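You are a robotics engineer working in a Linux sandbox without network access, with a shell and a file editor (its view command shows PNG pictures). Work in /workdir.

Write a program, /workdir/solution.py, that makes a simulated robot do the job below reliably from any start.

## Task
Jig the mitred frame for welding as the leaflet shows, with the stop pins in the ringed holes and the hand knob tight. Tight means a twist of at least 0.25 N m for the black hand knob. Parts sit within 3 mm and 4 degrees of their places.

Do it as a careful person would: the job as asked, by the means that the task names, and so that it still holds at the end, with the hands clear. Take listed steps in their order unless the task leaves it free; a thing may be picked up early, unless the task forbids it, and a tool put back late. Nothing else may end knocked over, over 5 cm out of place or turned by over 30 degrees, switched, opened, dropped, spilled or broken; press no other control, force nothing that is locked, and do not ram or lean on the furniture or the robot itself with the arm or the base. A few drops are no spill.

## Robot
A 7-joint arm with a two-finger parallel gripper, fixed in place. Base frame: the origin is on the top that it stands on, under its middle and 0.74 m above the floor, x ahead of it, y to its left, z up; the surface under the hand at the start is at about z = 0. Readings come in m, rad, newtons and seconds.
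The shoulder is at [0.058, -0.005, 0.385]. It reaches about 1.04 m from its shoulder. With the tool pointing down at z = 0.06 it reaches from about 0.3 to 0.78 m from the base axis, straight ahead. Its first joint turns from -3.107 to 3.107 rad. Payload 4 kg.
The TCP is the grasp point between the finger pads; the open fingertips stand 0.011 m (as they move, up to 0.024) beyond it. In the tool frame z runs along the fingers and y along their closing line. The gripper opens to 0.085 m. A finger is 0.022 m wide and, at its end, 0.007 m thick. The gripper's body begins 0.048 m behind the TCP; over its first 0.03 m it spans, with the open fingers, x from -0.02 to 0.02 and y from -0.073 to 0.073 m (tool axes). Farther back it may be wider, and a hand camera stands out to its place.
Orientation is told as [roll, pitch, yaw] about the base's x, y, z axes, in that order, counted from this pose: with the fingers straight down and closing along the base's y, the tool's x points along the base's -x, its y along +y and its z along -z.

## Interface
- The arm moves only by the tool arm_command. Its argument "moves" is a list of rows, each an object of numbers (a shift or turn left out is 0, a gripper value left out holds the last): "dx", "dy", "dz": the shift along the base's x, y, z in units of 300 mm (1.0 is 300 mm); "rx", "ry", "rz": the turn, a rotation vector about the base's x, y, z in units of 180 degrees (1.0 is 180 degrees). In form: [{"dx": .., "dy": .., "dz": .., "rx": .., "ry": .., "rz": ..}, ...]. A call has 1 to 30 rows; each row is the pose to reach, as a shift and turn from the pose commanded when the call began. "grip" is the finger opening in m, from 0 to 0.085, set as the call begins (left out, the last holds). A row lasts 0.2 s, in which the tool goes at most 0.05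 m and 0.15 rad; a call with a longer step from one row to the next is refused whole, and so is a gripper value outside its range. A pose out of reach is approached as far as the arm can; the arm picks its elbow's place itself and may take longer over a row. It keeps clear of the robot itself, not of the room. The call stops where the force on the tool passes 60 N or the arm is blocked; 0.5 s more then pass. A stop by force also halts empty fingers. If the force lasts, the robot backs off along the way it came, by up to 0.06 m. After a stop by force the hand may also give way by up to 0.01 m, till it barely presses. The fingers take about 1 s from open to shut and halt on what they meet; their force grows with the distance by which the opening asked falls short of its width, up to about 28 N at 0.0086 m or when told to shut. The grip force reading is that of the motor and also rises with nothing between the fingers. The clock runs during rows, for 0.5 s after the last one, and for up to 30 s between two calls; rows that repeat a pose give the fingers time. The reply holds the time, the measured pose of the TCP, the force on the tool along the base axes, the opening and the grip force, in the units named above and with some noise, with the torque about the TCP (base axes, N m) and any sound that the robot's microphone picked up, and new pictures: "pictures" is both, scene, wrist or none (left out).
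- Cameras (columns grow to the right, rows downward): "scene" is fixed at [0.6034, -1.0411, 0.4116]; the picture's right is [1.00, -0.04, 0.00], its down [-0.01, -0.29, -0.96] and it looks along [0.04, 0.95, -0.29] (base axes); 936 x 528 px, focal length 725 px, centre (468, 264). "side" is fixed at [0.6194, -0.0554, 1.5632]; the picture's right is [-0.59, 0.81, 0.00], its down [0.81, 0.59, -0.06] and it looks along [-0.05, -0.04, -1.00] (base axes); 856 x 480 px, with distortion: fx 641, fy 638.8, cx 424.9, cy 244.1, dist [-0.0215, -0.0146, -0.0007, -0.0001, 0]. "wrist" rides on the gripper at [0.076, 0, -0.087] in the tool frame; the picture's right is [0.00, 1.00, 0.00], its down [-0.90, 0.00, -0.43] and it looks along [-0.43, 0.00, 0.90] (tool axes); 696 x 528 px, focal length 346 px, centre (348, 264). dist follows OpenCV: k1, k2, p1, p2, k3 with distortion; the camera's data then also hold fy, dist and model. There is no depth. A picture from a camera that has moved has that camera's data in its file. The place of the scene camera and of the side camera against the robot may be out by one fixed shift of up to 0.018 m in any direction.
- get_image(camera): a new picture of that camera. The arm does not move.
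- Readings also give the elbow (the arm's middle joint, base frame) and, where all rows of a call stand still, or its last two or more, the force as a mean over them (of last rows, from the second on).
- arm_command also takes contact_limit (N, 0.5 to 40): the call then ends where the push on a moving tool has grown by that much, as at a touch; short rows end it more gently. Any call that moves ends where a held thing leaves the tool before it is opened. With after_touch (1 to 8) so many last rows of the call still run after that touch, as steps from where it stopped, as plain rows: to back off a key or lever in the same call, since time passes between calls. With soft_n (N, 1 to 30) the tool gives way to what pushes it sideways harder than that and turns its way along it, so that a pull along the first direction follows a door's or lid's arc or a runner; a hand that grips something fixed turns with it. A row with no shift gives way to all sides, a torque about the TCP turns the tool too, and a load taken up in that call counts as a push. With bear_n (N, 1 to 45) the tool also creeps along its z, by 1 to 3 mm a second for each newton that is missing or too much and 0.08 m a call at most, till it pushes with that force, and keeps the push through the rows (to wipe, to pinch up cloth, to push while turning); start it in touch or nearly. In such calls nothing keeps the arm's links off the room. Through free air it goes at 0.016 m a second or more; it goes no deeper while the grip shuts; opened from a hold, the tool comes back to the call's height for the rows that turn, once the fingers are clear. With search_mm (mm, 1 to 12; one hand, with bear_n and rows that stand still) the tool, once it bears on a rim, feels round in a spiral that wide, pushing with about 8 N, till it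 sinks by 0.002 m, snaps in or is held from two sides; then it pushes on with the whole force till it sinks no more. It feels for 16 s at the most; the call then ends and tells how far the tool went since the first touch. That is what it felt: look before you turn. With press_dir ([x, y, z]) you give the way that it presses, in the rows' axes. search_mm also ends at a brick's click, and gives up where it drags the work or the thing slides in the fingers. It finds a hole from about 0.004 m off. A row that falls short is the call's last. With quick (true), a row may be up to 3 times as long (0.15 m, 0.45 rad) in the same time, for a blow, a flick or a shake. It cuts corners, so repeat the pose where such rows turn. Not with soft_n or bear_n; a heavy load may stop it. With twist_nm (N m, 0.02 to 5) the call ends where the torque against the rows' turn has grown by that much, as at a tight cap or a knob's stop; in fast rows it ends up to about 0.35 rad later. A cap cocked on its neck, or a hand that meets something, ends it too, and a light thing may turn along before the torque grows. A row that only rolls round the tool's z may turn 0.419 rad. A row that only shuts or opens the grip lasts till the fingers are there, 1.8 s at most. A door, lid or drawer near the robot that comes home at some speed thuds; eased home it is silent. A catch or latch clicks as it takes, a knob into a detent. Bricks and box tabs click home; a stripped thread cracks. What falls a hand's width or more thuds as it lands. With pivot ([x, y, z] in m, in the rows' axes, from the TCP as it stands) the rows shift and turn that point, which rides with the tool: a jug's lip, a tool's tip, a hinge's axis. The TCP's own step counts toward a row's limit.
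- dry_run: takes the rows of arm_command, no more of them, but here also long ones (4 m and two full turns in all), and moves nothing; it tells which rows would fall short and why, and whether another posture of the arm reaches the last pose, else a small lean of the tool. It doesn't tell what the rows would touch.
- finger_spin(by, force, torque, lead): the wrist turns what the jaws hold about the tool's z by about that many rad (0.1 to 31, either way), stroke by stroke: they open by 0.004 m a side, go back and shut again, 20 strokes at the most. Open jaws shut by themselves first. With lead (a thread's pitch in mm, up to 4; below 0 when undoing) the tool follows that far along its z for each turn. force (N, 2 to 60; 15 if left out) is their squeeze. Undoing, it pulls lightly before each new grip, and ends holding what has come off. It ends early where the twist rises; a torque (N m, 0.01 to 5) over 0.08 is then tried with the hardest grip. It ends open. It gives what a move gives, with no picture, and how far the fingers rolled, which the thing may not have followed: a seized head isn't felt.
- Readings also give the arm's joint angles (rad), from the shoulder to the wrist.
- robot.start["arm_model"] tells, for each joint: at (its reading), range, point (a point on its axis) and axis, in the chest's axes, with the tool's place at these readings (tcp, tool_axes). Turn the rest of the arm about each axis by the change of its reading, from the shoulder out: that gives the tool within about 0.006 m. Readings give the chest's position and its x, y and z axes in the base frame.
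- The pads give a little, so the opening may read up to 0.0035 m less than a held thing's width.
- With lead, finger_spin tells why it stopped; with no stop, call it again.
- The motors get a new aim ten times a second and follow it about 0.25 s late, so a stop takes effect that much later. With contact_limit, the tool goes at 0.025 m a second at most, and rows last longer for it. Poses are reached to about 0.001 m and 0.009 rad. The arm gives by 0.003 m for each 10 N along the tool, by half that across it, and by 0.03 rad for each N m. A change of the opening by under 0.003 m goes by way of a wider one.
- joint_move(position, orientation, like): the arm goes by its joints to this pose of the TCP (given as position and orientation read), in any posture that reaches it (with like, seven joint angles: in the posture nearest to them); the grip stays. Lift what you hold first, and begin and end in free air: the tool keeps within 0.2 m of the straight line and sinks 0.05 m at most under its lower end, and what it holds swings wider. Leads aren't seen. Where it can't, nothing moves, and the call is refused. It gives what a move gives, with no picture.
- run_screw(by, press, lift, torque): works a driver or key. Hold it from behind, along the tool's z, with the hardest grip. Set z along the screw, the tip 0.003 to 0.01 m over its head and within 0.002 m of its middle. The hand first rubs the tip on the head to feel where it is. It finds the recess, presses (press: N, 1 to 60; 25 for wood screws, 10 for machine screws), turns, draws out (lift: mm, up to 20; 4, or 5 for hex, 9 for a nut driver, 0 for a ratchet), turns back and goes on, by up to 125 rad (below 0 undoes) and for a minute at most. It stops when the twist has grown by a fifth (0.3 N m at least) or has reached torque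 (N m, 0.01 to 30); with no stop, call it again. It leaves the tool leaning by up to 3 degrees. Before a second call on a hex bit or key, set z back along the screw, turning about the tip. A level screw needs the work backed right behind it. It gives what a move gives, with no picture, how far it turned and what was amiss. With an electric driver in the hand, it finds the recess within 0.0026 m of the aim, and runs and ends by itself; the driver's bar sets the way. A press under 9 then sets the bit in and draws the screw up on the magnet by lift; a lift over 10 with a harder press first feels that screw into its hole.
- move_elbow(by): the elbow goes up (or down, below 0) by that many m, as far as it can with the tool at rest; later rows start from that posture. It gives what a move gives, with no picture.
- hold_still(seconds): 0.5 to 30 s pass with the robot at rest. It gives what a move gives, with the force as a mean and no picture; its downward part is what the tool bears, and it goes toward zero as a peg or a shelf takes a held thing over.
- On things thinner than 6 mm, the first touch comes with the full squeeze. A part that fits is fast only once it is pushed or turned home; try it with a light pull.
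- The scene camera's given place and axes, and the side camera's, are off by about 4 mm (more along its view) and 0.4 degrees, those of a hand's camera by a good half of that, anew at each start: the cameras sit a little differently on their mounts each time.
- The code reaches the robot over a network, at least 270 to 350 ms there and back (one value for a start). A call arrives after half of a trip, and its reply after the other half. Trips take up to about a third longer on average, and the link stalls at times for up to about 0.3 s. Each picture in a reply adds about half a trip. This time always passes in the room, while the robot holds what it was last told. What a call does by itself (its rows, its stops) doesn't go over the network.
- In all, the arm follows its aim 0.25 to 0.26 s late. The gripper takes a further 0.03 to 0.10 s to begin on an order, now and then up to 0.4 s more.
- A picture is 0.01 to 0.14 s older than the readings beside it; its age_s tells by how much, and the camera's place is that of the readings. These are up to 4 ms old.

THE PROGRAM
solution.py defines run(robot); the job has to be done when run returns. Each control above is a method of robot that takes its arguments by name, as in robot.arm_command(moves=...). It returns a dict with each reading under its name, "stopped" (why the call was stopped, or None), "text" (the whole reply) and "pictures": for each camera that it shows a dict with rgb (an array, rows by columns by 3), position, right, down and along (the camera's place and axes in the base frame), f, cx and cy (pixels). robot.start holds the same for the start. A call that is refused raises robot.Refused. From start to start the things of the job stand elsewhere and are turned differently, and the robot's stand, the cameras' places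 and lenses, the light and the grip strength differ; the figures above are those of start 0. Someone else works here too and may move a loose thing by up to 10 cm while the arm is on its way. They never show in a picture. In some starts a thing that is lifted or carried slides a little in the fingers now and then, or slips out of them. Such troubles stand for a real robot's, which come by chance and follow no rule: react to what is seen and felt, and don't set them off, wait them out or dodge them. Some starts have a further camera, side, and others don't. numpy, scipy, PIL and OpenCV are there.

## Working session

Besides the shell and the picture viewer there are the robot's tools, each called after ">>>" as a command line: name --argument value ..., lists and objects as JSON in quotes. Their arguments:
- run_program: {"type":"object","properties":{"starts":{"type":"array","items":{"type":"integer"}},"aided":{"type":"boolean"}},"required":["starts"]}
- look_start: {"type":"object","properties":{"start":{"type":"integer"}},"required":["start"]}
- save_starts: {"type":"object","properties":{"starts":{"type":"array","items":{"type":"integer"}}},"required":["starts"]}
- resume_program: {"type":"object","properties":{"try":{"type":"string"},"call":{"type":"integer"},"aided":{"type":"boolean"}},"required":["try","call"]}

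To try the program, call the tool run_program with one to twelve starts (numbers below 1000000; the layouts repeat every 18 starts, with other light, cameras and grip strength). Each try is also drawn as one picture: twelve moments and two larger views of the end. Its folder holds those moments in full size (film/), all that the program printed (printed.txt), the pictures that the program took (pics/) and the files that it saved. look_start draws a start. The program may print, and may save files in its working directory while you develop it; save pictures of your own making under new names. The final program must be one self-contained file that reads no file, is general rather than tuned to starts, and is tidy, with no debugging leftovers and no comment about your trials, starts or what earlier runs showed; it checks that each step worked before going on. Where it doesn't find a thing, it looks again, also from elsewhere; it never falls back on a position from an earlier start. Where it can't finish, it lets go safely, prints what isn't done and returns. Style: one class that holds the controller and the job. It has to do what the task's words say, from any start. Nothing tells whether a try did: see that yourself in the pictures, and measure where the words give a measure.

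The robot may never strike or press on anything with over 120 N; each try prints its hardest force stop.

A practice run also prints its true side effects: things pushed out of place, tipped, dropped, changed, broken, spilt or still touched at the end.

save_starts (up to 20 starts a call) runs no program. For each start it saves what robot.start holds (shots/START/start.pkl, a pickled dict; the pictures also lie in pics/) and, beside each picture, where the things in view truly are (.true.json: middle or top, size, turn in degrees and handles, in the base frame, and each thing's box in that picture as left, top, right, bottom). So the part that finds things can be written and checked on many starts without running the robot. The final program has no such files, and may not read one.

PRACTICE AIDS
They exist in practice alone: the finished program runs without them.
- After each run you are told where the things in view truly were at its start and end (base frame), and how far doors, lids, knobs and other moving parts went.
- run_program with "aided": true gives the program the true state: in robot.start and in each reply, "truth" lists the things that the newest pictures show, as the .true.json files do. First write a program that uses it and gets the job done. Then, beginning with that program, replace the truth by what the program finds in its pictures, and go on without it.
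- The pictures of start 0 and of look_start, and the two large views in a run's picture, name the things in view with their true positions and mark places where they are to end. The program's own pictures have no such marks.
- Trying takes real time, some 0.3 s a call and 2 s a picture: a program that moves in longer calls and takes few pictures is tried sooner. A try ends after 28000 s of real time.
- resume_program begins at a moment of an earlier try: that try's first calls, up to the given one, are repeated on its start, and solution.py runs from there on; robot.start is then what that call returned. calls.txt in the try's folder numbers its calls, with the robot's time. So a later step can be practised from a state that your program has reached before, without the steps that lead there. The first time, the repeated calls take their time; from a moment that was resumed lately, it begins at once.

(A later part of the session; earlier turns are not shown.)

```bash
cd /workdir; ls; wc -l src/*; cat build.py; cat src/a_geometry.py
```

```text
__pycache__
build.py
devlib.py
dv.py
exp1.py
hooks.py
mont.py
montage.py
pics
runs
shots
solution.py
src
start0
tmp
truth.py
x_tubes.py
  394 src/a_geometry.py
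  241 src/b_vision.py
   33 src/c_class.py
  215 src/d_see.py
  139 src/e_move.py
  122 src/f_look.py
  493 src/g_job.py
 1637 total
import sys,dv
s=dv.source()
if 'final' not in sys.argv: s+=open('hooks.py').read()
for extra in sys.argv[1:]:
    if extra.endswith('.py'): s+=open(extra).read()
    if ':' in extra:
        run,call=extra.split(':')
        s+=f'''
def _resume(J):
    f = open('/workdir/runs/{run}/steps.pkl', 'rb')
    while True:
        calls, t, state = _pk.load(f)
        if calls == {call}: break
    vars(J).update(state); _S.calls += calls; _LIMIT.time += t
FrameJigger.survey = lambda J: None
FrameJigger.lay_out = lambda J: None
_init0 = FrameJigger.__init__
def _init1(J, robot):
    if 'wrist' not in (robot.start.get('pictures') or {{}}):
        robot.start = robot.arm_command(moves=[{{}}], pictures='wrist')
    _init0(J, robot); _resume(J)
FrameJigger.__init__ = _init1
'''
open('solution.py','w').write(s); compile(s,'solution.py','exec'); print(len(dv.source().splitlines()),'lines')
"""Jig a mitred frame for welding: six stop pins, four tubes, the clamp bridge and the hand knob.

Everything is found with the wrist camera by fitting the outlines of the known parts. Poses are
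4 x 4 matrices in the base frame, lengths are in metres. A solid is (pose, half sizes, corner radius).
"""
from contextlib import suppress
from functools import lru_cache
from itertools import islice, product
from types import SimpleNamespace

import cv2
import numpy as np
from scipy.ndimage import binary_fill_holes, map_coordinates
from scipy.spatial.transform import Rotation

X, Y, Z = np.eye(3)


# ---------------------------------------------------------------- geometry

def frame(axes=np.eye(3), origin=(0, 0, 0)):
    pose = np.eye(4)
    pose[:3, :3], pose[:3, 3] = axes, origin
    return pose


def shift(x=0.0, y=0.0, z=0.0):
    return frame(origin=(x, y, z))


def turn(vector):
    return frame(cv2.Rodrigues(np.asarray(vector, float))[0])


def inverse(pose):
    return frame(pose[:3, :3].T, -pose[:3, :3].T @ pose[:3, 3])


def apply(pose, points):
    return points @ pose[:3, :3].T + pose[:3, 3]


def spins(count):
    return [turn(Z * angle) for angle in np.linspace(0, 2 * np.pi, count, endpoint=False)]


def unit(vector):
    return vector / (np.linalg.norm(vector, axis=-1, keepdims=True) + 1e-12)


def difference(start, end):
    """The shift and the rotation vector, in base axes, that take one pose to the other."""
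    return np.r_[end[:3, 3] - start[:3, 3], Rotation.from_matrix(end[:3, :3] @ start[:3, :3].T).as_rotvec()]


def moved(pose, step):
    """The pose after a shift and a turn about its own origin, both in base axes."""
    return frame(turn(step[3:])[:3, :3] @ pose[:3, :3], pose[:3, 3] + step[:3])


def tilt_between(a, b):
    """The shortest rotation vector that takes direction a to direction b."""
    axis = np.cross(a, b)
    return unit(axis) * np.arctan2(np.linalg.norm(axis), a @ b)


def ranked(costs):
    """The flat indices of the finite costs, least first."""
    return np.argsort(costs, None)[:np.isfinite(costs).sum()]


def heading(vector):
    return np.arctan2(vector[1], vector[0])


def box(low, high, round_=False):
    half = np.abs(np.subtract(high, low)) / 2
    return shift(*np.add(low, high) / 2), half, half[0] if round_ else 0.0


def post(radius, low, high, x=0.0, y=0.0):
    return box((x - radius, y - radius, low), (x + radius, y + radius, high), True)


def placed(pose, solids):
    return [(pose @ own, half, radius) for own, half, radius in solids]


def skin(solids, spacing):
    """Points all over the surfaces of the solids."""
    points = []
    for pose, half, radius in solids:
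        ticks = [np.linspace(-h, h, int(np.ceil(2 * h / spacing)) + 1) for h in half]
        grid = np.stack(np.meshgrid(*ticks), -1).reshape(-1, 3)
        grid = grid[np.isclose(np.abs(grid), half).any(1)]
        if radius:
            grid[:, :2] *= radius / np.maximum(np.hypot(grid[:, :1], grid[:, 1:2]), radius)
        points.append(apply(pose, grid))
    return np.vstack(points)


def distance(points, solids):
    """The signed distance from each point to the nearest of the solids."""
    nearest = np.full(points.shape[:-1], np.inf)
    for pose, half, radius in solids:
        x, y, z = np.moveaxis(np.abs((points - pose[:3, 3]) @ pose[:3, :3]) - half + (radius, radius, 0), -1, 0)
        side = np.hypot(np.maximum(x, 0), np.maximum(y, 0)) + np.minimum(np.maximum(x, y), 0) - radius
        gap = np.hypot(np.maximum(side, 0), np.maximum(z, 0)) + np.minimum(np.maximum(side, z), 0)
        nearest = np.minimum(nearest, gap)
    return nearest


def clearance(points, solids, floor, enough=0.03):
    """The least room, counted up to enough, that points keep beyond their own margins from the solids and the floor."""
    points, margins = points[:, :3], points[:, 3]
    least = min(enough, np.min(points[:, 2] - floor - margins))
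    low, high = points.min(0), points.max(0)
    for solid in solids:
        centre, extent = solid[0][:3, 3], np.abs(solid[0][:3, :3]) @ solid[1] + max(least, 0) + margins.max()
        if (centre + extent > low).all() and (centre - extent < high).all():
            near = np.flatnonzero(points[:, 2] < centre[2] + extent[2])
            near = near[(np.abs(points[near, :2] - centre[:2]) < extent[:2]).all(1)]
            least = np.min(distance(points[near], [solid]) - margins[near], initial=least)
    return least


def rough_room(tools, opening, solids, floor):
    """The room that a sparse sample of the hand keeps from the solids and the floor, at each of many poses close together."""
    points = hand_skin(round(opening, 3))
    points = points[points[:, 2] > -0.12][::13]
    cloud = points[:, :3] @ tools[:, :3, :3].transpose(0, 2, 1) + tools[:, None, :3, 3]
    near = [solid for solid in solids if distance(tools[:, :3, 3], [solid]).min() < 0.1]
    return (np.minimum(distance(cloud, near), cloud[..., 2] - floor) - points[:, 3]).min(1)


def blocked(eye, points, solids):
    """Which points are hidden from the eye by one of the solids."""
    hidden = np.zeros(len(points), bool)
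    for pose, half, _ in solids:
        start = apply(inverse(pose), eye)
        ray = apply(inverse(pose), points) - start + 1e-12
        a, b = (-half - start) / ray, (half - start) / ray
        enter, leave = np.minimum(a, b).max(1), np.maximum(a, b).min(1)
        hidden |= (enter < leave) & (enter < 0.995) & (leave > 0)
    return hidden


def lathe(*profile):
    """The corner points of a convex body of revolution, from (radius, height) pairs."""
    angles = np.linspace(0, 2 * np.pi, 32, endpoint=False)
    return np.array([(r * np.cos(a), r * np.sin(a), z) for r, z in profile for a in angles])


def face(x, y, z):
    """The corners of a level rectangle at height z."""
    return np.array(list(product((-x, x), (-y, y), [z])))


def mitred(length):
    """The top face of a tube, whose long side faces +y. Its other faces mirror the table and show poorly."""
    return np.array([(end * (length / 2 - 0.0125 + y), y, 0.0123) for y in (-0.0113, 0.0113) for end in (-1, 1)])


# ---------------------------------------------------------------- the robot and the parts

SHOULDER = np.array([0.06, 0.0, 0.385])
UPPER_ARM, FOREARM, WRIST_TO_TCP = 0.4212, 0.3144, 0.3095
DOWN = np.diag([-1.0, 1.0, -1.0, 1.0])
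OUTWARD = DOWN @ turn(Z * np.pi)
STAND = [box((-0.095, -0.127, 0.065), (0.118, 0.218, 0.101)), post(0.12, 0.0, 0.065),
         post(0.05, 0.1, 0.44, x=0.06), post(0.045, 0.1, 0.115, -0.055, 0.173), post(0.027, 0.1, 1.0, -0.055, 0.173)]


def fingertip(opening):
    """How far the fingertips stand beyond the TCP."""
    return float(np.interp(opening, (0.025, 0.05, 0.07, 0.085), (0.024, 0.0212, 0.0165, 0.011)))


def finger_solids(opening):
    """The pads and the links that carry them, in the tool frame."""
    tip, face = fingertip(opening), opening / 2
    inner, outer = np.array([face + 0.0073, tip - 0.0435]), np.array([face + 0.0253, tip - 0.051])
    knee = np.array([0.0553, -0.0636]) + np.array([0.0087, -0.0239]) * opening / 0.085
    solids = [box((-0.011, face, tip - 0.005), (0.011, face + 0.007, tip)),
              box((-0.011, face, tip - 0.038), (0.011, face + 0.0135, tip - 0.005))]
    for start, end, wide in ((inner, outer, 0.0135), (inner, (0.0127, -0.077), 0.0195),
                             (outer, knee, 0.0135), (knee, (0.0306, -0.0836), 0.0135)):
        link = shift(0, *start) @ turn(X * heading(end - start))
        solids += placed(link, [box((-wide, -0.006, -0.007), (wide, np.hypot(*(end - start)) + 0.006, 0.007))])
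    return solids + placed(turn(Z * np.pi), solids) + [box((-0.02, -0.037, -0.078), (0.02, 0.037, -0.048))]


HAND_BODY = [box((-0.038, -0.045, -0.1), (0.038, 0.045, -0.078)), post(0.046, -0.33, -0.1),
             box((-0.056, -0.019, -0.119), (-0.033, 0.019, -0.079)), box((0.035, -0.022, -0.118), (0.1, 0.022, -0.08)),
             box((0.035, -0.046, -0.162), (0.077, 0.046, -0.14))]



@lru_cache(maxsize=32)
def hand_skin(opening):
    """Points on the hand in the tool frame, each with the room that it should keep as a fourth value."""
    points = np.r_[skin(finger_solids(opening)[:2], 0.005), skin(finger_solids(opening)[6:8], 0.005),
                   skin(finger_solids(opening), 0.012), skin(HAND_BODY, 0.018)]
    return np.c_[points, np.clip(-0.1 * points[:, 2], 0, 0.009)]


def polar(tools):
    """Tool poses as the arm feels them: the wrist's azimuth and radius about the shoulder, the TCP's
    height, the sines of the tool's lean outward and sideways, and its roll from camera outward."""
    along, facing = tools[..., :3, 2], tools[..., :3, 0]
    wrist = tools[..., :3, 3] - WRIST_TO_TCP * along - SHOULDER
    facing = facing + (along - Z) * facing[..., 2:] / (1.000001 - along[..., 2:])
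    wrist, lean, facing = (v[..., 0] + 1j * v[..., 1] for v in (wrist, along, facing))
    lean = np.where(along[..., 2] < 0, lean * np.abs(wrist) / wrist, 1)
    return np.stack([np.angle(wrist), np.abs(wrist), tools[..., 2, 3], lean.real, lean.imag, np.angle(facing / wrist)], -1)


def from_polar(azimuth, radius, height, out, side, roll):
    lean = tilt_between(-Z, np.array([out, side, -np.sqrt(1 - out ** 2 - side ** 2)]))
    return (shift(*SHOULDER[:2]) @ turn(Z * azimuth) @ shift(radius + WRIST_TO_TCP * out, WRIST_TO_TCP * side, height)
            @ turn(lean) @ turn(Z * roll) @ OUTWARD)


def strain(tools):
    """How awkward tool poses are for the arm with its elbow up; infinite where it can't take them."""
    _, radius, height, out, side, roll = np.moveaxis(polar(tools), -1, 0)
    lean = np.minimum(np.hypot(out, side), 1)
    down = np.sqrt(1 - lean ** 2)
    rise = height + WRIST_TO_TCP * down - SHOULDER[2]
    reach = np.hypot(radius, rise)
    slope = np.arctan2(rise, radius) - np.arccos(
        np.clip((FOREARM ** 2 + reach ** 2 - UPPER_ARM ** 2) / (2 * FOREARM * reach), -1, 1))
    straight = out * np.cos(slope) - down * np.sin(slope)
    spare = np.minimum(np.minimum(0.727 - reach, reach - 0.252), radius - 0.2)
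    able = (spare > 0) & (np.abs(roll) < 2.85) & (lean < 0.8) & (straight > -0.3)
    return np.where(able, lean + 0.015 * roll ** 4 + 0.5 * np.exp(-np.abs(spare) / 0.012), np.inf)


def effort(start, end):
    """The length of a move; a turn of 3 rad takes as long as a shift of 1 m."""
    step = difference(start, end)
    return max(np.linalg.norm(step[:3]), np.linalg.norm(step[3:]) / 3)


def leg(start, end, stride, eased=False):
    """The poses, at most a stride apart, that lead from one polar place to another."""
    rough = [from_polar(*place) for place in np.linspace(start, end, 7)]
    length = 6 * max(map(effort, rough, rough[1:]))
    shares = np.linspace(0, 1, 2 + int(length * (1.5 if eased else 1) / stride))[1:]
    return [from_polar(*(start + (end - start) * (t * t * (3 - 2 * t) if eased else t))) for t in shares]


PLATE_TOP = 0.042
RINGED_HOLES = np.array([(-0.1, 0.1), (0.1, 0.1), (0.15, 0.0), (-0.15, 0.0), (-0.1, -0.1), (0.1, -0.1)])
LEAFLET_FACE = shift(0, -0.021, 0.1325) @ turn(X * np.radians(60))


def model(colour, hulls, solids, count=1, floors=(0.0, PLATE_TOP)):
    """A kind of thing: its colour, the convex pieces of its outline, its solids and the heights it may stand at."""
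    core = np.linspace(hulls[0].mean(0), hulls[0], 10)[1:-1].reshape(-1, 3)
    return SimpleNamespace(colour=colour, hulls=hulls, solids=solids, skin=skin(solids, 0.006), core=core,
                           count=count, floors=floors)


MODELS = {
    'plate': model('ring', [lathe((0.0165, 0.0)) + (x, y, 0) for x, y in RINGED_HOLES],
                   [box((-0.175, -0.125, -0.0125), (0.175, 0.125, 0)), post(0.004, 0, 0.049)]
                   + [post(0.016, -PLATE_TOP, 0, x, y) for x in (-0.15, 0.15) for y in (-0.1, 0.1)]),
    'rack': model('brown', [face(0.0825, 0.055, 0.011)], [box((-0.0825, -0.055, -0.011), (0.0825, 0.055, 0.011))]),
    'leaflet': model('pale', [apply(LEAFLET_FACE, face(0.21, 0.152, 0))],
                     placed(LEAFLET_FACE, [box((-0.212, -0.155, -0.12), (0.212, 0.155, 0.002))])),
    'pin': model('brass', [lathe((0.0125, -0.01), (0.0125, 0.024), (0.009, 0.03)),
                           lathe((0.0058, -0.03), (0.0077, -0.0283), (0.0077, -0.01))],
                 [post(0.0125, -0.01, 0.03), post(0.0078, -0.03, -0.01)], 6, (0.0, 0.004, 0.022, PLATE_TOP)),
    'long': model('steel', [mitred(0.273)], [box((-0.124, -0.0125, -0.0125), (0.124, 0.0125, 0.0125)),
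                                            box((-0.135, 0.004, -0.0125), (0.135, 0.0125, 0.0125))], 2),
    'short': model('steel', [mitred(0.173)], [box((-0.074, -0.0125, -0.0125), (0.074, 0.0125, 0.0125)),
                                             box((-0.085, 0.004, -0.0125), (0.085, 0.0125, 0.0125))], 2),
    'bridge': model('red', [face(0.084, 0.015, 0.005)], [box((-0.084, -0.015, -0.005), (0.084, 0.015, 0.005))],
                    floors=(0.0, 0.012, PLATE_TOP, PLATE_TOP + 0.025)),
    'knob': model('black', [lathe((0.019, 0.001), (0.0198, 0.004), (0.0198, 0.011), (0.018, 0.014))],
                  [post(0.0215, 0, 0.014), post(0.01, -0.014, 0)]),
    'hub': model('brass', [lathe((0.009, -0.014), (0.01, -0.013), (0.01, 0.0))], [post(0.01, -0.014, 0)]),
}

CRADLE = [box((-0.058, -0.019, -0.017), (0.058, 0.019, -0.011))] + [
    box((x - 0.009, -0.024, -0.017), (x + 0.009, 0.024, -0.005)) for x in (-0.05, 0.05)]

# The ways in which a thing rests: its footprint, two heights that it fills, and its possible poses there.
EITHER_WAY = [shift(z=0.0125), shift(z=0.0125) @ turn(Z * np.pi)]
RESTS = {
    'rack': [((0.165, 0.11), (0.022,), [shift(z=0.011)])],
    'pin': [((0.025, 0.025), (0.03, 0.05), [shift(z=0.03)]),
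            ((0.025, 0.025), (0.008, 0.03), [shift(z=0.01), shift(z=0.03) @ turn(X * np.pi)]),
            ((0.055, 0.022), (0.009, 0.016), [pose @ turn(Y * np.pi / 2) for pose in EITHER_WAY])],
    'long': [((0.25, 0.025), (0.0245,), EITHER_WAY)],
    'short': [((0.15, 0.025), (0.0245,), EITHER_WAY)],
    'bridge': [((0.168, 0.03), (0.0215,), [shift(z=0.017)]), ((0.168, 0.03), (0.0095,), [shift(z=0.005)])],
    'knob': [((0.04, 0.04), (0.026,), [shift(z=0.014)])],
    'hub': [((0.018, 0.018), (0.017, 0.027), [shift(z=0.014) @ turn(X * np.pi)])] + [
        ((0.015, 0.015), (height,), [spin @ shift(z=height) @ turn(Y * tilt) @ shift(z=0.007) for spin in spins(8)])
        for height, tilt in ((0.02, np.pi / 2), (0.0123, np.radians(55)))],
}
PARTS = ('pin', 'long', 'short', 'bridge', 'knob')
TUBES = ('long', 'short')
SEEN_IN_HAND = ('pin', 'bridge')
LEVEL = (0.02, 0.02, 1e-5, 1e-4, 1e-4, 0.2)
FREE = (0.02, 0.02, 0.004, 0.15, 0.15, 0.2)
PLACED = (0.02, 0.02, 1e-5, 1e-4, 1e-4, 0.01)
PITCHED = (0.02, 0.02, 0.004, 0.002, 0.15, 0.2)
IN_HAND = (0.003, 0.0002, 0.002, 0.002, 0.08, 0.002)


def tumbled(kind, pose):
    """Whether this is the knob on its side or its head. It is then told by its brass hub."""
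    return kind == 'knob' and pose[2, 2] < 0.8


def levelled(kind, pose):
    """The pose turned to the nearest way of resting on a level top."""
    up = pose[2, :3]
    nearest = max([Z, -Z] + ([unit(up * (1, 1, 0))] if kind == 'pin' else []), key=lambda axis: axis @ up)
    return moved(pose, np.r_[0, 0, 0, tilt_between(pose[:3, :3] @ nearest, Z)])



def grips(width, points, pitches, depths, rolls={0: 0}, bases=(np.eye(4),)):
    """Ways to hold a part: (tool pose in the part's frame, width held, the open fingers' gap to it, how poor it is).

    The choices come as {value: cost}; depth is how far the held point lies beyond the TCP.
    """
    return [(shift(*point) @ base @ turn(X * np.radians(roll)) @ turn(Y * np.radians(pitch)) @ OUTWARD @ shift(z=-depth),
             width, gap, points[point] + pitches[pitch] + depths[depth] + rolls[roll] + GAPS[gap])
            for point, base, pitch, depth, roll, gap in product(points, bases, pitches, depths, rolls, GAPS)]


def both_ways(costs):
    return {sign * value: cost for value, cost in costs.items() for sign in (1, -1)}


def along(axis, costs):
    return {tuple(axis * place): cost for place, cost in costs.items()}


def handling(ways, turns, rests, slots, slot_turns, way_in, leeway=(0.003, 0.003, 0.003), play=0.003):
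    """How a kind of part is gripped and fitted.

    turns are those that leave it looking the same, and rests the ways to set it down. way_in lists the
    (outward, up) offsets from its slot by which it is brought in; from the last of them it goes straight
    down. leeway is how far it may sit from its slot, and play how far the opening may be from the width held.
    """
    tools, widths, gaps, costs = map(np.array, zip(*ways))
    return SimpleNamespace(tools=tools, widths=widths, gaps=gaps, costs=costs, turns=np.array(turns), rests=rests,
                           slots=slots, slot_turns=slot_turns, way_in=way_in, leeway=np.array(leeway), play=play)


GAPS = {0.009: 0, 0.006: 0.15, 0.0035: 0.6}
PITCHES = both_ways({0: 0, 7: 0.02, 14: 0.04, 21: 0.06, 28: 0.1, 35: 0.2})
ROLLS = both_ways({0: 0, 6: 0.35, 12: 0.8})
STEEP = both_ways({45: 0.3, 60: 0.3, 75: 0.25, 90: 0.2, 105: 0.25, 120: 0.3, 135: 0.3})
HANDLING = {
    'pin': handling(
        grips(0.025, along(Z, {0.012: 0, 0.021: 0.25, 0.002: 0.4, -0.005: 0.7}), {**PITCHES, **STEEP},
              {0.01: 0, 0.017: 0.2, 0.021: 0.4})
        + grips(0.0155, along(Z, {-0.023: 1.2}), STEEP, {0.017: 0, 0.021: 0.2})
        + grips(0.06, along(X, both_ways({0: 1.0, 0.007: 1.4})), both_ways({0: 0, 20: 0.1}), {0.013: 0, 0.016: 0.2}, ROLLS,
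                [turn(X * np.pi / 2), turn(-X * np.pi / 2)]),
        spins(24), [shift(z=0.03), shift(z=0.0125) @ turn(Y * np.pi / 2)],
        [shift(x, y, 0.01) for x, y in RINGED_HOLES], spins(16), [(0, 0.04), (0, 0.023)]),
    'long': handling(
        grips(0.025, along(X, both_ways({0: 0, 0.012: 0.15, 0.024: 0.4})), PITCHES, {0.0165: 0, 0.02: 0.2}, bases=spins(2)),
        spins(1), [shift(z=0.0125)], [spin @ shift(0, 0.075, 0.0125) for spin in spins(2)], spins(1),
        [(-0.003, 0.054), (-0.002, 0.005), (0, 0.003)], (0.0011, 0.0012, 0.003)),
    'short': handling(
        grips(0.025, along(X, both_ways({0.03: 0, 0.038: 0.3, 0.015: 0.5, 0: 0.5})), PITCHES, {0.0165: 0, 0.02: 0.2}, bases=spins(2)),
        spins(1), [shift(z=0.0125)], [spin @ shift(0, 0.1247, 0.0125) for spin in spins(4)[1::2]], spins(1),
        [(0, 0.054), (0, 0.044)], (0.0014, 0.0014, 0.003)),
    'bridge': handling(
        grips(0.03, along(X, both_ways({0: 0.1, 0.012: 0, 0.024: 0.05, 0.032: 0.3})), PITCHES,
              {0.0175: 0, 0.02: 0.2, 0.0225: 0.6}, ROLLS),
        spins(2), [shift(z=0.005)], [spins(4)[1] @ shift(z=0.03)], spins(2), [(0, 0.04), (0, 0.027)]),
    'knob': handling(
        grips(0.041, along(Z, {0.007: 0}), PITCHES, {0.014: 0, 0.019: 0.2, 0.0215: 0.7}, ROLLS)
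        + grips(0.041, along(Z, {0.007: 0.3, 0.003: 0.4}), STEEP, {0.014: 0, 0.018: 0.2, 0.0215: 0.4}),
        spins(24), [shift(z=0.014), shift(z=0.0205) @ turn(Y * np.pi / 2)],
        [spins(4)[1] @ shift(z=0.058)], spins(2), [(0, 0.022), (0, 0.008)], play=0.006),
}
KNOB_HOME = 0.049
STAND_OFF = 0.055
RELEASE = 0.012
SET_DOWN = [(0, 0.03), (0, 0.006)]
STANCES = np.array([frame(from_polar(0, 0, 0, *stance)[:3, :3]) for stance in
                    product(np.linspace(-0.6, 0.75, 19), np.linspace(-0.4, 0.4, 5), np.radians(range(-150, 151, 15)))])
TRIES, STEPS = 7, 50
```

```bash
cd /workdir; cat src/b_vision.py src/c_class.py
```

```text
# ---------------------------------------------------------------- vision

def log_colours(rgb):
    """Log red/green, log blue/green and log green: the first two don't change with shade."""
    red, green, blue = np.moveaxis(np.log(cv2.GaussianBlur(rgb.astype(np.float32), (0, 0), 0.7) + 6), -1, 0)
    return red - green, blue - green, green


def table_tint(pictures):
    """The commonest tint among the well lit pixels, which is that of the table."""
    redness, blueness, light = np.concatenate([np.reshape(log_colours(rgb[::4, ::4]), (3, -1)) for rgb in pictures], 1)
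    tints = np.c_[redness, blueness][light > np.log(70)]
    counts, reds, blues = np.histogram2d(*tints.T, bins=50, range=((-0.4, 0.6), (-0.8, 0.2)))
    i, j = np.unravel_index(np.argmax(cv2.blur(counts, (3, 3))), counts.shape)
    return np.median(tints[np.hypot(*(tints - (reds[i], blues[j])).T) < 0.08], 0)


def colour_maps(rgb, tint):
    """For each colour of thing a mask of its pixels, and a map that falls off at its edges."""
    redness, blueness, light = log_colours(rgb)
    glare = (rgb[..., 1] > 244) & (blueness < min(-0.08, tint[1] + 0.15))
    lit, white = light > np.log(22), light > np.log(225)
    redness, blueness = redness - tint[0], blueness - tint[1]
    table = (np.hypot(redness, blueness) < 0.07) & (light > np.log(60))
    light = light - (np.median(light[table]) if table.sum() > 2000 else np.log(160))
    grey = (blueness > 0.12) & (redness < -0.045)
    brass = ((blueness < -0.16) | glare) & (redness < 0.28) & lit
    masks = {'table': table, 'brass': brass | (binary_fill_holes(brass) & white), 'steel': grey & (light > -0.7),
             'black': grey | (light < -1.3), 'pale': grey & (light > -0.35),
             'red': (redness > 0.33) & (blueness > -0.3) & lit, 'ring': (blueness < 0.13) & (light > -0.7),
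             'brown': (blueness > 0.055) & (np.abs(redness - 0.05) < 0.12) & (light > -1.5)}
    greyness = np.clip(blueness / 0.25, 0, 1)
    return masks, dict(masks, steel=np.float16(greyness + 1.5 * light), black=np.float16(greyness - 1.2 * light),
                       red=np.float16(masks['red'] * np.clip(2 + light, 0, 1.5)))


def project(view, points):
    """Pixel places and depths of points; those behind the camera land far outside the picture."""
    local = apply(inverse(view.eye), points)
    depth = local[..., 2:]
    return np.where(depth > 0.01, view.centre + view.f * local[..., :2] / np.maximum(depth, 0.01), -1e5), depth[..., 0]


def sample(image, pixels):
    """The nearest pixels' values, and 0 outside the picture."""
    u, v = np.moveaxis(np.rint(pixels).astype(int), -1, 0)
    inside = (u >= 0) & (u < image.shape[1]) & (v >= 0) & (v < image.shape[0])
    return image[np.where(inside, v, 0), np.where(inside, u, 0)] * inside


def covered(view, solids, grow=2):
    """The pixels that the solids cover."""
    mask = np.zeros(view.rgb.shape[:2], np.uint8)
    for solid in solids:
        pixels, depth = project(view, skin([solid], max(solid[1].max() / 4, 0.008)))
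        if (depth > 0.01).sum() > 2:
            cv2.fillConvexPoly(mask, cv2.convexHull(np.rint(pixels[depth > 0.01]).astype(np.int32)), 1)
    return cv2.dilate(mask, np.ones((2 * grow + 1, 2 * grow + 1), np.uint8)) > 0


def apart(view, solids):
    """The view with the pixels that show the solids left out."""
    return SimpleNamespace(**{**vars(view), 'clear': view.clear & ~covered(view, solids, 1)})


def votes(view, colour, lookalikes, screens):
    """+1 where a pixel has the colour, -1 where it hasn't, and 0 where it can't tell."""
    coloured = view.masks[colour]
    unsure = ~view.clear | covered(view, lookalikes) | (covered(view, screens) & ~coloured)
    return np.where(unsure, 0, np.where(coloured, 1, -1)).astype(np.int8)


def evidence(views, ballots, points):
    """The mean vote, from -1 to 1, of the views that can tell about each point."""
    cast = np.array([sample(ballot, project(view, points)[0]) for view, ballot in zip(views, ballots)])
    return cast.sum(0) / np.maximum(np.abs(cast).sum(0), 1)


def ring_centres(view, height):
    """Where the yellow rings in a view lie, if they lie at that height."""
    contours, links = cv2.findContours(view.masks['brass'].astype(np.uint8), cv2.RETR_CCOMP, cv2.CHAIN_APPROX_NONE)
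    centres = []
    for contour, link in zip(contours, links[0] if contours else ()):
        if link[2] >= 0:
            rays = np.c_[(contour[:, 0] - view.centre) / view.f, np.ones(len(contour))] @ view.eye[:3, :3].T
            rim = view.eye[:2, 3] + rays[:, :2] * (height - view.eye[2, 3]) / rays[:, 2:]
            if np.abs(np.hypot(*(rim - rim.mean(0)).T) - 0.0165).max() < 0.004:
                centres.append(rim.mean(0))
    return centres


def lattice(low, high, cell):
    """A grid of level places, indexed by x and then y."""
    return np.stack(np.meshgrid(*(np.arange(a, b, cell) for a, b in zip(low, high)), indexing='ij'), -1)


def inset(polygon, places):
    """How far inside a convex polygon the places lie."""
    outward = unit((np.roll(polygon, -1, 0) - polygon)[:, ::-1] * (1, -1))
    return np.min(np.sum(polygon * outward, 1) - places[..., :2] @ outward.T, -1)


def footprints(views, ballots, size, heights, area, near=None, cell=0.003):
    """Yield level poses in the area, best first, at which a prism of that size and span of heights fits the votes."""
    low, high = area.min(0), area.max(0)
    if near is not None:
        low, high = np.clip(near - 0.17, low, high), np.clip(near + 0.17, low, high)
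    grid = lattice(low - size[0] / 2, high + size[0] / 2, cell)
    found = np.min([evidence(views, ballots, np.insert(grid, 2, z, -1)) for z in heights], 0)
    half = np.array(size) / 2
    stride = max(1, int(half[1] / cell / 4) + 1)
    seeds = np.argwhere(cv2.blur(found, (2 * stride + 1,) * 2)[::stride, ::stride] > 0.3) * stride
    seeds = seeds[inset(area, grid[seeds[:, 0], seeds[:, 1]]) > 0.035]
    along, across = np.linspace(-1, 1, 4 + int(half[0] / half[1])), np.linspace(-1, 1, 4)
    inside = np.array(list(product(along, across))) * (half - min(0.35 * half[1], 0.007))
    around = np.array([(a, s) for a in along for s in (-1, 1)] + [(s, a) for a in 2 * list(across) for s in (-1, 1)])
    around = np.where(np.abs(around) == 1, around * (half + 0.008), around * half)
    yaws = np.linspace(0, np.pi, 1 if size[0] == size[1] else int(half[0] / 0.0025), endpoint=False)
    scores = np.zeros((len(seeds), len(yaws)))
    for i, yaw in enumerate(yaws):
        axes = turn(Z * yaw)[:2, :2].T / cell
        scores[:, i] = (sample(found.T, seeds[:, None] + inside @ axes).mean(1)
                        - 0.7 * np.maximum(sample(found.T, seeds[:, None] + around @ axes), 0).mean(1))
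    places = grid[seeds[:, 0], seeds[:, 1]]
    while scores.size and scores.max() > 0.35:
        seed, i = np.unravel_index(scores.argmax(), scores.shape)
        pose = shift(*places[seed]) @ turn(Z * yaws[i])
        scores[(np.abs((places - places[seed]) @ pose[:2, :2]) < half + 0.005).all(1)] = 0
        yield pose


def outline(view, hulls, pose, spacing=3.0):
    """Points along the outline of a thing in the picture, and the outward pixel normals there."""
    shapes = []
    for hull in hulls:
        corners = apply(pose, hull)
        pixels, depth = project(view, corners)
        if depth.min() < 0.011:
            return np.zeros((0, 3)), np.zeros((0, 2))
        order = cv2.convexHull(pixels.astype(np.float32), returnPoints=False)[:, 0]
        order = np.r_[order, order[0]]
        sides = np.diff(pixels[order], axis=0)
        shapes.append((corners[order], pixels[order][:-1], np.hypot(*sides.T), unit(sides[:, ::-1] * (1, -1))))
    points, normals = [], []
    for shape in shapes:
        corners, _, lengths, outward = shape
        run = np.r_[0, np.cumsum(lengths)]
        at = np.arange(spacing / 2, run[-1], max(spacing, run[-1] / 400))
        side = np.searchsorted(run, at) - 1
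        here = corners[side] + ((at - run[side]) / lengths[side])[:, None] * (corners[side + 1] - corners[side])
        free = np.ones(len(at), bool)
        for other in shapes:
            if other is not shape:
                free &= ((project(view, here)[0][:, None] - other[1]) * other[3]).sum(-1).max(1) > 1.5
        points.append(here[free])
        normals.append(outward[side][free])
    return np.vstack(points), np.vstack(normals)


def edges(view, hulls, colour, pose, reach, screens):
    """Seek the real edge across the expected outline.

    Gives the visible outline points, the direction in space in which each shows a shift, how far
    off the edge was found (nan where none was), the size of a pixel there, and the visible share.
    """
    points, normals = outline(view, hulls, pose)
    pixels, depth = project(view, points)
    seen = sample(view.clear, pixels - 4 * normals) & sample(view.clear, pixels + 4 * normals)
    seen[seen] = ~blocked(view.eye[:3, 3], points[seen], screens)
    points, normals, pixels, grain = points[seen], normals[seen], pixels[seen], depth[seen] / view.f
    if not seen.any():
        return points, points, grain, grain, 0.0

    def profile(image, offsets):
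        places = pixels[:, None] + offsets[..., None] * normals[:, None]
        return map_coordinates(image, (places[..., 1], places[..., 0]), np.float32, order=1, mode='nearest')

    span = max(2.5, reach / np.median(grain))
    offsets = np.arange(-span - 2.5, span + 2.75, 0.5)
    level = profile(view.maps[colour].astype(np.float32), offsets[None])
    drop = (level[:, :-10] + level[:, 2:-8] - level[:, 8:-2] - level[:, 10:]) / 2
    best = np.argmax(drop * (1 - 0.35 * np.abs(offsets[5:-5]) / span), 1)
    found = drop[np.arange(len(best)), best] > 0.5
    offset = offsets[5:-5][best]
    near = np.arange(-2.5, 2.6, 0.5)
    for _ in range(2):
        colours = np.stack([profile(view.rgb[..., c], offset[:, None] + near) for c in range(3)], -1)
        change = unit(colours[:, -3:].sum(1) - colours[:, :3].sum(1))
        slope = np.maximum(np.sum(np.diff(colours, axis=1) * change[:, None], -1), 1e-3) ** 2
        offset = offset + slope @ (near[1:] - 0.25) / slope.sum(1)
    lean = np.sum(normals * (pixels - view.centre), 1) / view.f
    directions = np.c_[normals, -lean] @ view.eye[:3, :3].T
    return points, directions, np.where(found, offset * grain, np.nan), grain, seen.mean()


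def robust_step(rows, misses, grain, reach, spread, so_far):
    """The least squares step for edge misses, blind to outliers and held by a prior of that spread."""
    found = np.isfinite(misses)
    rows, misses, noise = rows[found], misses[found], 1.5 * grain[found]
    width, step = np.maximum(reach / 3, 0.7 * grain[found]), np.zeros(len(spread))
    for _ in range(4):
        weighted = rows.T / (noise ** 2 * (1 + ((misses - rows @ step) / width) ** 2) ** 2)
        step = np.linalg.solve(weighted @ rows + np.diag(spread ** -2.0), weighted @ misses - so_far / spread ** 2)
    return step


def fit(views, hulls, colour, pose, spread, reach=0.006, screens=(), axes=np.eye(3)):
    """Fit a thing's outline to the pictures; spread is the prior on its shift and turn along the axes.

    Gives the pose, the share of the visible outline that lies on edges, and how many views' worth was visible.
    """
    total, spread = np.zeros(6), np.array(spread, float)
    for within in np.geomspace(reach, 0.0015, 5):
        found = [edges(view, hulls, colour, pose, within, screens) for view in views]
        points, directions, misses, grain = (np.concatenate([one[i] for one in found]) for i in range(4))
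        rows = np.c_[directions @ axes, np.cross(points - pose[:3, 3], directions) @ axes]
        step = robust_step(rows, misses, grain, within, spread, total)
        total += step
        pose = moved(pose, np.r_[axes @ step[:3], axes @ step[3:]])
    on_edge = 1 / (1 + ((np.nan_to_num(misses, nan=1.0) - rows @ step) / np.maximum(1.5 * grain, 0.0012)) ** 4)
    return pose, on_edge.sum() / max(len(on_edge), 1), sum(one[4] for one in found)



def mitre_misses(views, kind, pose, screens):
    """For each of a tube's mitred ends, how far along the tube its edge was found from where it should be (nan: not found)."""
    found = [edges(view, MODELS[kind].hulls, 'steel', pose, 0.003, screens) for view in views]
    points, directions, misses = (np.concatenate([one[i] for one in found]) for i in range(3))
    x, y, _ = apply(inverse(pose), points).T
    ends = [(x * end > 0) & (np.abs(y) < 0.008) for end in (1, -1)]
    return [misses[end] / (directions[end] @ pose[:3, 0]) for end in ends]


def by_mitres(views, kind, pose, screens):
    """A tube's pose moved onto its two mitred ends, which show more sharply than its rounded sides."""
    ends = [misses[np.isfinite(misses)] for misses in mitre_misses(views, kind, pose, screens)]
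    if min(map(len, ends)) < 4:
        return pose
    front, back = map(np.median, ends)
    return pose @ shift((front + back) / 2, (back - front) / 2)

class Trouble(Exception):
    """A step didn't go as planned."""


class FrameJigger:
    """Drives the arm, keeps a model of the bench, and does the job."""

    def __init__(self, robot):
        self.robot = robot
        self.reading = robot.start
        picture = robot.start['pictures']['wrist']
        axes = Rotation.from_matrix(np.column_stack([picture[k] for k in ('right', 'down', 'along')]))
        self.mount = inverse(self.pose) @ frame(axes.as_matrix(), picture['position'])
        self.tint = None
        self.plate = None
        self.table = 0.0
        self.fixtures = {'stand': STAND}
        self.parts = []
        self.failures = []
        self.held = None
        self.hold = None
        self.width = None
        self.engaged = False
        self.scans = 0
        self.nudges = 0

    @property
    def pose(self):
        """The measured pose of the TCP."""
        axes = Rotation.from_euler('xyz', self.reading['orientation']).as_matrix()
        return frame(axes, self.reading['position']) @ DOWN
```

```bash
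cd /workdir; cat src/d_see.py
```

```text
    # ------------------------------------------------------------ seeing

    def located(self, without=None):
        """The parts that lie at a known place, bar one."""
        return [part for part in self.parts if part is not without and part is not self.held and not part.lost]

    def solids(self, without=None):
        """All that is known to stand on the bench, bar one part."""
        return sum(self.fixtures.values(), []) + [
            solid for part in self.located(without) for solid in placed(part.pose, MODELS[part.kind].solids)]

    def develop(self, view):
        """Give a view its camera pose, its colour maps and the mask of what the fingers leave clear."""
        view.eye = view.hand @ self.mount
        view.masks, view.maps = colour_maps(view.rgb, self.tint)
        view.clear = ~covered(view, placed(view.hand, finger_solids(view.opening)), 4)
        view.clear[[0, -1]] = view.clear[:, [0, -1]] = False

    def find_plate(self, views):
        """Match the pattern of the ringed holes to the rings in the views."""
        centres = np.reshape([centre for view in views for centre in ring_centres(view, PLATE_TOP)], (-1, 2))
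        best = 3.0
        for yaw in np.radians(np.arange(0, 180, 1.5) if len(centres) else []):
            pattern = RINGED_HOLES @ turn(Z * yaw)[:2, :2].T
            places = (centres[:, None] - pattern).reshape(-1, 2)
            misses = np.linalg.norm((places[:, None] + pattern)[:, :, None] - centres, axis=-1).min(-1)
            scores = np.exp(-(misses / 0.008) ** 2).sum(1)
            if scores.max() > best:
                best, pose = scores.max(), shift(*places[scores.argmax()], PLATE_TOP) @ turn(Z * yaw)
                self.plate = pose if pose[:2, 1] @ pose[:2, 3] > 0 else pose @ turn(Z * np.pi)
        if self.plate is None:
            raise Trouble('the plate was not found')

    def calibrate(self, views):
        """Refine the plate's pose and the camera's mounting together, on the rings."""
        spread, total = np.r_[0.01, 0.01, 0.002, 0.05, [0.002] * 3, [0.004] * 3], np.zeros(10)
        screens = STAND + self.fixtures.get('leaflet', [])
        for reach in (0.004, 0.003, 0.002, 0.0015, 0.0015):
            rows, misses, grains = [], [], []
            for view in views:
                points, directions, miss, grain, _ = edges(view, MODELS['plate'].hulls, 'ring', self.plate, reach, screens)
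                axes = view.eye[:3, :3]
                rows.append(np.c_[directions, np.cross(points - self.plate[:3, 3], directions)[:, 2],
                                  -directions @ axes, -np.cross(points - view.eye[:3, 3], directions) @ axes])
                misses.append(miss)
                grains.append(grain)
            step = robust_step(np.vstack(rows), np.hstack(misses), np.hstack(grains), reach, spread, total)
            total += step
            self.plate = moved(self.plate, np.r_[step[:3], 0, 0, step[3]])
            self.mount = self.mount @ shift(*step[4:7]) @ turn(step[7:])
            for view in views:
                view.eye = view.hand @ self.mount
        self.table = self.plate[2, 3] - PLATE_TOP
        self.fixtures['plate'] = placed(self.plate, MODELS['plate'].solids)

    def find_leaflet(self, views):
        """Find the leaflet, which leans behind the plate."""
        bench = self.plate @ shift(z=-PLATE_TOP)
        ballots = [votes(view, 'pale', STAND + self.fixtures['plate'], []) for view in views]
        ticks = np.linspace(-1, 1, 6)
        inside = np.array([(0.198 * x, 0.14 * y, 0) for x in ticks for y in ticks])
        around = np.array([(0.225 * x, 0.167 * y, 0) for x in ticks for y in ticks if max(abs(x), abs(y)) == 1])
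        places = np.array(list(product(np.arange(-0.5, 0.5, 0.015), np.arange(0.15, 0.5, 0.015), [0])))
        guesses = []
        for yaw in np.radians(np.arange(-30, 31, 4)):
            points = apply(turn(Z * yaw) @ LEAFLET_FACE, np.r_[inside, around])
            found = evidence(views, ballots, apply(bench, places[:, None] + points))
            scores = found[:, :len(inside)].mean(1) - found[:, len(inside):].mean(1)
            guesses.append((scores.max(), bench @ shift(*places[scores.argmax()]) @ turn(Z * yaw)))
        score, pose = max(guesses, key=lambda guess: guess[0])
        if score < 0.6:
            raise Trouble('the leaflet was not found')
        self.leaflet = fit(views, MODELS['leaflet'].hulls, 'pale', pose, LEVEL, 0.015, self.fixtures['plate'])[0]
        self.fixtures['leaflet'] = placed(self.leaflet, MODELS['leaflet'].solids)

    def find_bench(self, views):
        """Outline the table top. A wall rises from its edge behind the leaflet."""
        grid = np.insert(lattice((-0.3, -1.2), (1.3, 1.2), 0.01), 2, self.table, -1)
        ballots = [votes(view, 'table', [], self.solids()) for view in views]
        wood = cv2.morphologyEx(np.uint8(evidence(views, ballots, grid) > 0.3), cv2.MORPH_OPEN, np.ones((3, 3)))
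        bench = self.plate @ shift(z=-PLATE_TOP)
        under = distance(grid, placed(bench, [box((-0.25, -0.2, -0.01), (0.25, 0.2, 0.01))])) < 0
        labels = cv2.connectedComponents(wood | under)[1]
        top = grid[labels == labels[under][0]]
        self.bench = cv2.convexHull(np.float32(top[:, :2]))[:, 0]
        wall = apply(inverse(bench), top)[:, 1].max() - 0.01
        self.fixtures['wall'] = placed(bench, [box((-1.5, wall, 0), (1.5, wall + 0.3, 1.2))])

    def lookalikes(self, colour, without=None, rings=True):
        """What is known to have this colour, bar one part."""
        solids = [solid for part in self.located(without) if colour in (MODELS[part.kind].colour, 'black')
                  for solid in placed(part.pose, MODELS[part.kind].solids)]
        if rings and colour == 'brass':
            solids += placed(self.plate, [post(0.017, -0.001, 0, *hole) for hole in RINGED_HOLES])
        return solids

    def sifted(self, views, kind, without=None, rings=True):
        """The views less the places where a part would merge with a thing of its own colour. Tubes keep a dark seam."""
        if kind in TUBES:
            return views
        return [apart(view, self.lookalikes(MODELS[kind].colour, without, rings)) for view in views]

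    def ballots(self, views, colour):
        """The views' votes for a further thing of this colour; the look of what is already known doesn't count."""
        screens = [solid for solid in self.solids() if solid is not self.fixtures['wall'][0]]
        greys = [solid for name, solids in self.fixtures.items() for solid in solids
                 if name == 'leaflet' or name != 'wall' and colour not in ('brass', 'red')]
        return [votes(view, colour, self.lookalikes(colour) + greys, screens) for view in views]

    def measure_flat(self, views, kind, pose, screens):
        """Fit a part without changing its height or tilt."""
        shape = MODELS[kind]
        pose, share, seen = fit(views, shape.hulls, shape.colour, pose, LEVEL, 0.005, screens)
        return by_mitres(views, kind, pose, screens) if kind in TUBES else pose, share, seen

    def measure(self, views, kind, pose, screens, reach=0.007):
        """Fit a part as lying flat on what is under it, unless a tilted pose suits the pictures clearly better."""
        shape = MODELS[kind]
        if tumbled(kind, pose):
            pose, outer, _ = fit(views, shape.hulls, 'black', pose, LEVEL, reach, screens)
            pose, inner, seen = fit(views, MODELS['hub'].hulls, 'brass', pose, PLACED, 0.004, screens)
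            return pose, (outer + inner) / 2, seen
        free = fit(views, shape.hulls, shape.colour, pose, PITCHED if kind in TUBES else FREE, reach, screens, pose[:3, :3])
        flat = levelled(kind, free[0])
        tilted = np.ptp(apply(free[0], shape.core) - apply(flat, shape.core), axis=0).max() > 0.004
        lowest = apply(flat, shape.skin)[:, 2].min() - self.table
        floor = min(shape.floors, key=lambda z: abs(z - lowest))
        flat = self.measure_flat(views, kind, shift(z=floor - lowest) @ flat, screens)
        sunk = apply(free[0], shape.skin)[:, 2].min() < self.table - 0.005
        return free if flat[1] < 0.7 and free[1] > flat[1] + (0.15 if tilted else 0.3) and not sunk else flat

    def on_its_side(self, tube, views):
        """Whether a tube shows no mitres from above."""
        misses = np.concatenate(mitre_misses(views, tube.kind, tube.pose, self.solids(tube)))
        self.noted3(misses)
        return len(misses) > 10 and np.mean(np.abs(misses) < 0.0015) < 0.3

    def noted3(self, *a):
        pass

    def lacking(self, kind):
        return MODELS[kind].count - sum(part.kind == kind for part in self.parts)

    def candidates(self, views, ballots, kind, near):
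        """Rough poses at which the votes suggest a part, on the table or on the plate."""
        top = apply(self.plate, 1.12 * face(0.175, 0.125, 0)[[0, 2, 3, 1]])[:, :2]
        for (size, heights, rests), (area, floor) in product(RESTS[kind], ((self.bench, 0), (top, PLATE_TOP))):
            places = footprints(views, ballots, size, np.add(heights, self.table + floor), area, near)
            for place, rest in product(islice(places, 2 if kind == 'hub' else self.lacking(kind) + 3), rests):
                yield shift(z=self.table + floor) @ place @ rest

    def seek(self, views, near=None, guesses=()):
        """Add to the model the parts that it lacks and that the views show, anywhere or near a place."""
        for kind in filter(self.lacking, PARTS):
            shape, screens, finds = MODELS[kind], self.solids(), []
            ballots, sifted = self.ballots(views, shape.colour), self.sifted(views, kind)
            starts = [guess.pose for guess in guesses if guess.kind == kind] + list(self.candidates(views, ballots, kind, near))
            if kind == 'knob':
                starts += self.candidates(views, self.ballots(views, 'brass'), 'hub', near)
            slots = [self.slot_pose(kind, slot) for slot in self.open_slots(kind)]
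            starts += [pose for pose in slots if self.support(views, kind, pose)[0] > 0.8]
            beyond = shape.core.mean(0) + np.outer((-1, 1), X * np.ptp(shape.core[:, 0]) * 0.85)
            for start in starts:
                pose, share, _ = self.measure(sifted, kind, start, screens)
                overrun = np.maximum(evidence(views, ballots, apply(pose, beyond)), 0).mean() * (kind != 'pin' and not tumbled(kind, pose))
                finds.append((share * self.support(views, kind, pose)[0] - 0.6 * overrun, pose))
            for merit, pose in sorted(finds, key=lambda find: -find[0]):
                if self.lacking(kind) and merit > 0.35 and np.mean(distance(apply(pose, shape.core), self.solids()) < 0) < 0.3:
                    share, seen = self.support(self.sifted(views, kind, rings=False), kind, pose)
                    if share > 0.75 and seen > 0.4:
                        self.parts.append(SimpleNamespace(kind=kind, pose=pose, slot=self.slot_of(kind, pose), lost=False, put_off=False, share=merit))
        for part in self.parts:
            if part.kind == 'bridge' and 0.013 < part.pose[2, 3] - self.table < 0.021:
                self.fixtures.setdefault('cradle', placed(part.pose, CRADLE))

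    def support(self, views, kind, pose, without=None):
        """The share of the visible core of a part at this pose that has its colour, and how many views' worth is visible."""
        pieces = [(MODELS[kind].colour, MODELS[kind].core, [])]
        if tumbled(kind, pose):
            head, hub = placed(pose, [post(0.018, 0, 0.014)]), placed(pose, MODELS['hub'].solids)
            pieces = [('black', MODELS[kind].core, hub), ('brass', lathe((0.0075, -0.012), (0.0075, -0.007)), head)]
        results = []
        for colour, core, own in pieces:
            core, hits = apply(pose, core), []
            for view in views:
                pixels = project(view, core)[0]
                visible = sample(view.clear, pixels) & ~blocked(view.eye[:3, 3], core, self.solids(without) + own)
                hits += list(sample(view.masks[colour], pixels)[visible])
            results.append((np.mean(hits or 0), len(hits) / len(core)))
        return np.min(results, 0)

    def find_rack(self, views):
        ballots = self.ballots(views, 'brown')
        size, heights, (rest,) = RESTS['rack'][0]
        for place in islice(footprints(views, ballots, size, heights, self.bench, cell=0.005), 3):
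            pose, share, _ = fit(views, MODELS['rack'].hulls, 'brown', shift(z=self.table) @ place @ rest, LEVEL, 0.012,
                                 self.solids())
            if share > 0.35:
                self.fixtures['rack'] = placed(pose, MODELS['rack'].solids)
                return


    def find_clutter(self, views):
        """Box whatever else lies on the table, so that it is left alone."""
        grid = np.insert(lattice(self.bench.min(0), self.bench.max(0), 0.004), 2, self.table + 0.008, -1)
        ballots = [votes(view, 'table', [], STAND) for view in views]
        other = ((evidence(views, ballots, grid) < -0.9) & (inset(self.bench, grid) > 0.03)
                 & (distance(grid, self.solids()) > 0.05))
        count, labels = cv2.connectedComponents(cv2.morphologyEx(np.uint8(other), cv2.MORPH_OPEN, np.ones((3, 3))))
        self.fixtures['clutter'] = []
        for blob in (grid[labels == label] for label in range(1, count)):
            centre, size, angle = cv2.minAreaRect(np.float32(blob[:, :2]))
            if len(blob) > 40 and max(size) < 0.2:
                pose = shift(*centre, self.table + 0.011) @ turn(Z * np.radians(angle))
                self.fixtures['clutter'].append((pose, np.r_[np.divide(size, 2) + 0.004, 0.011], 0.0))
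```

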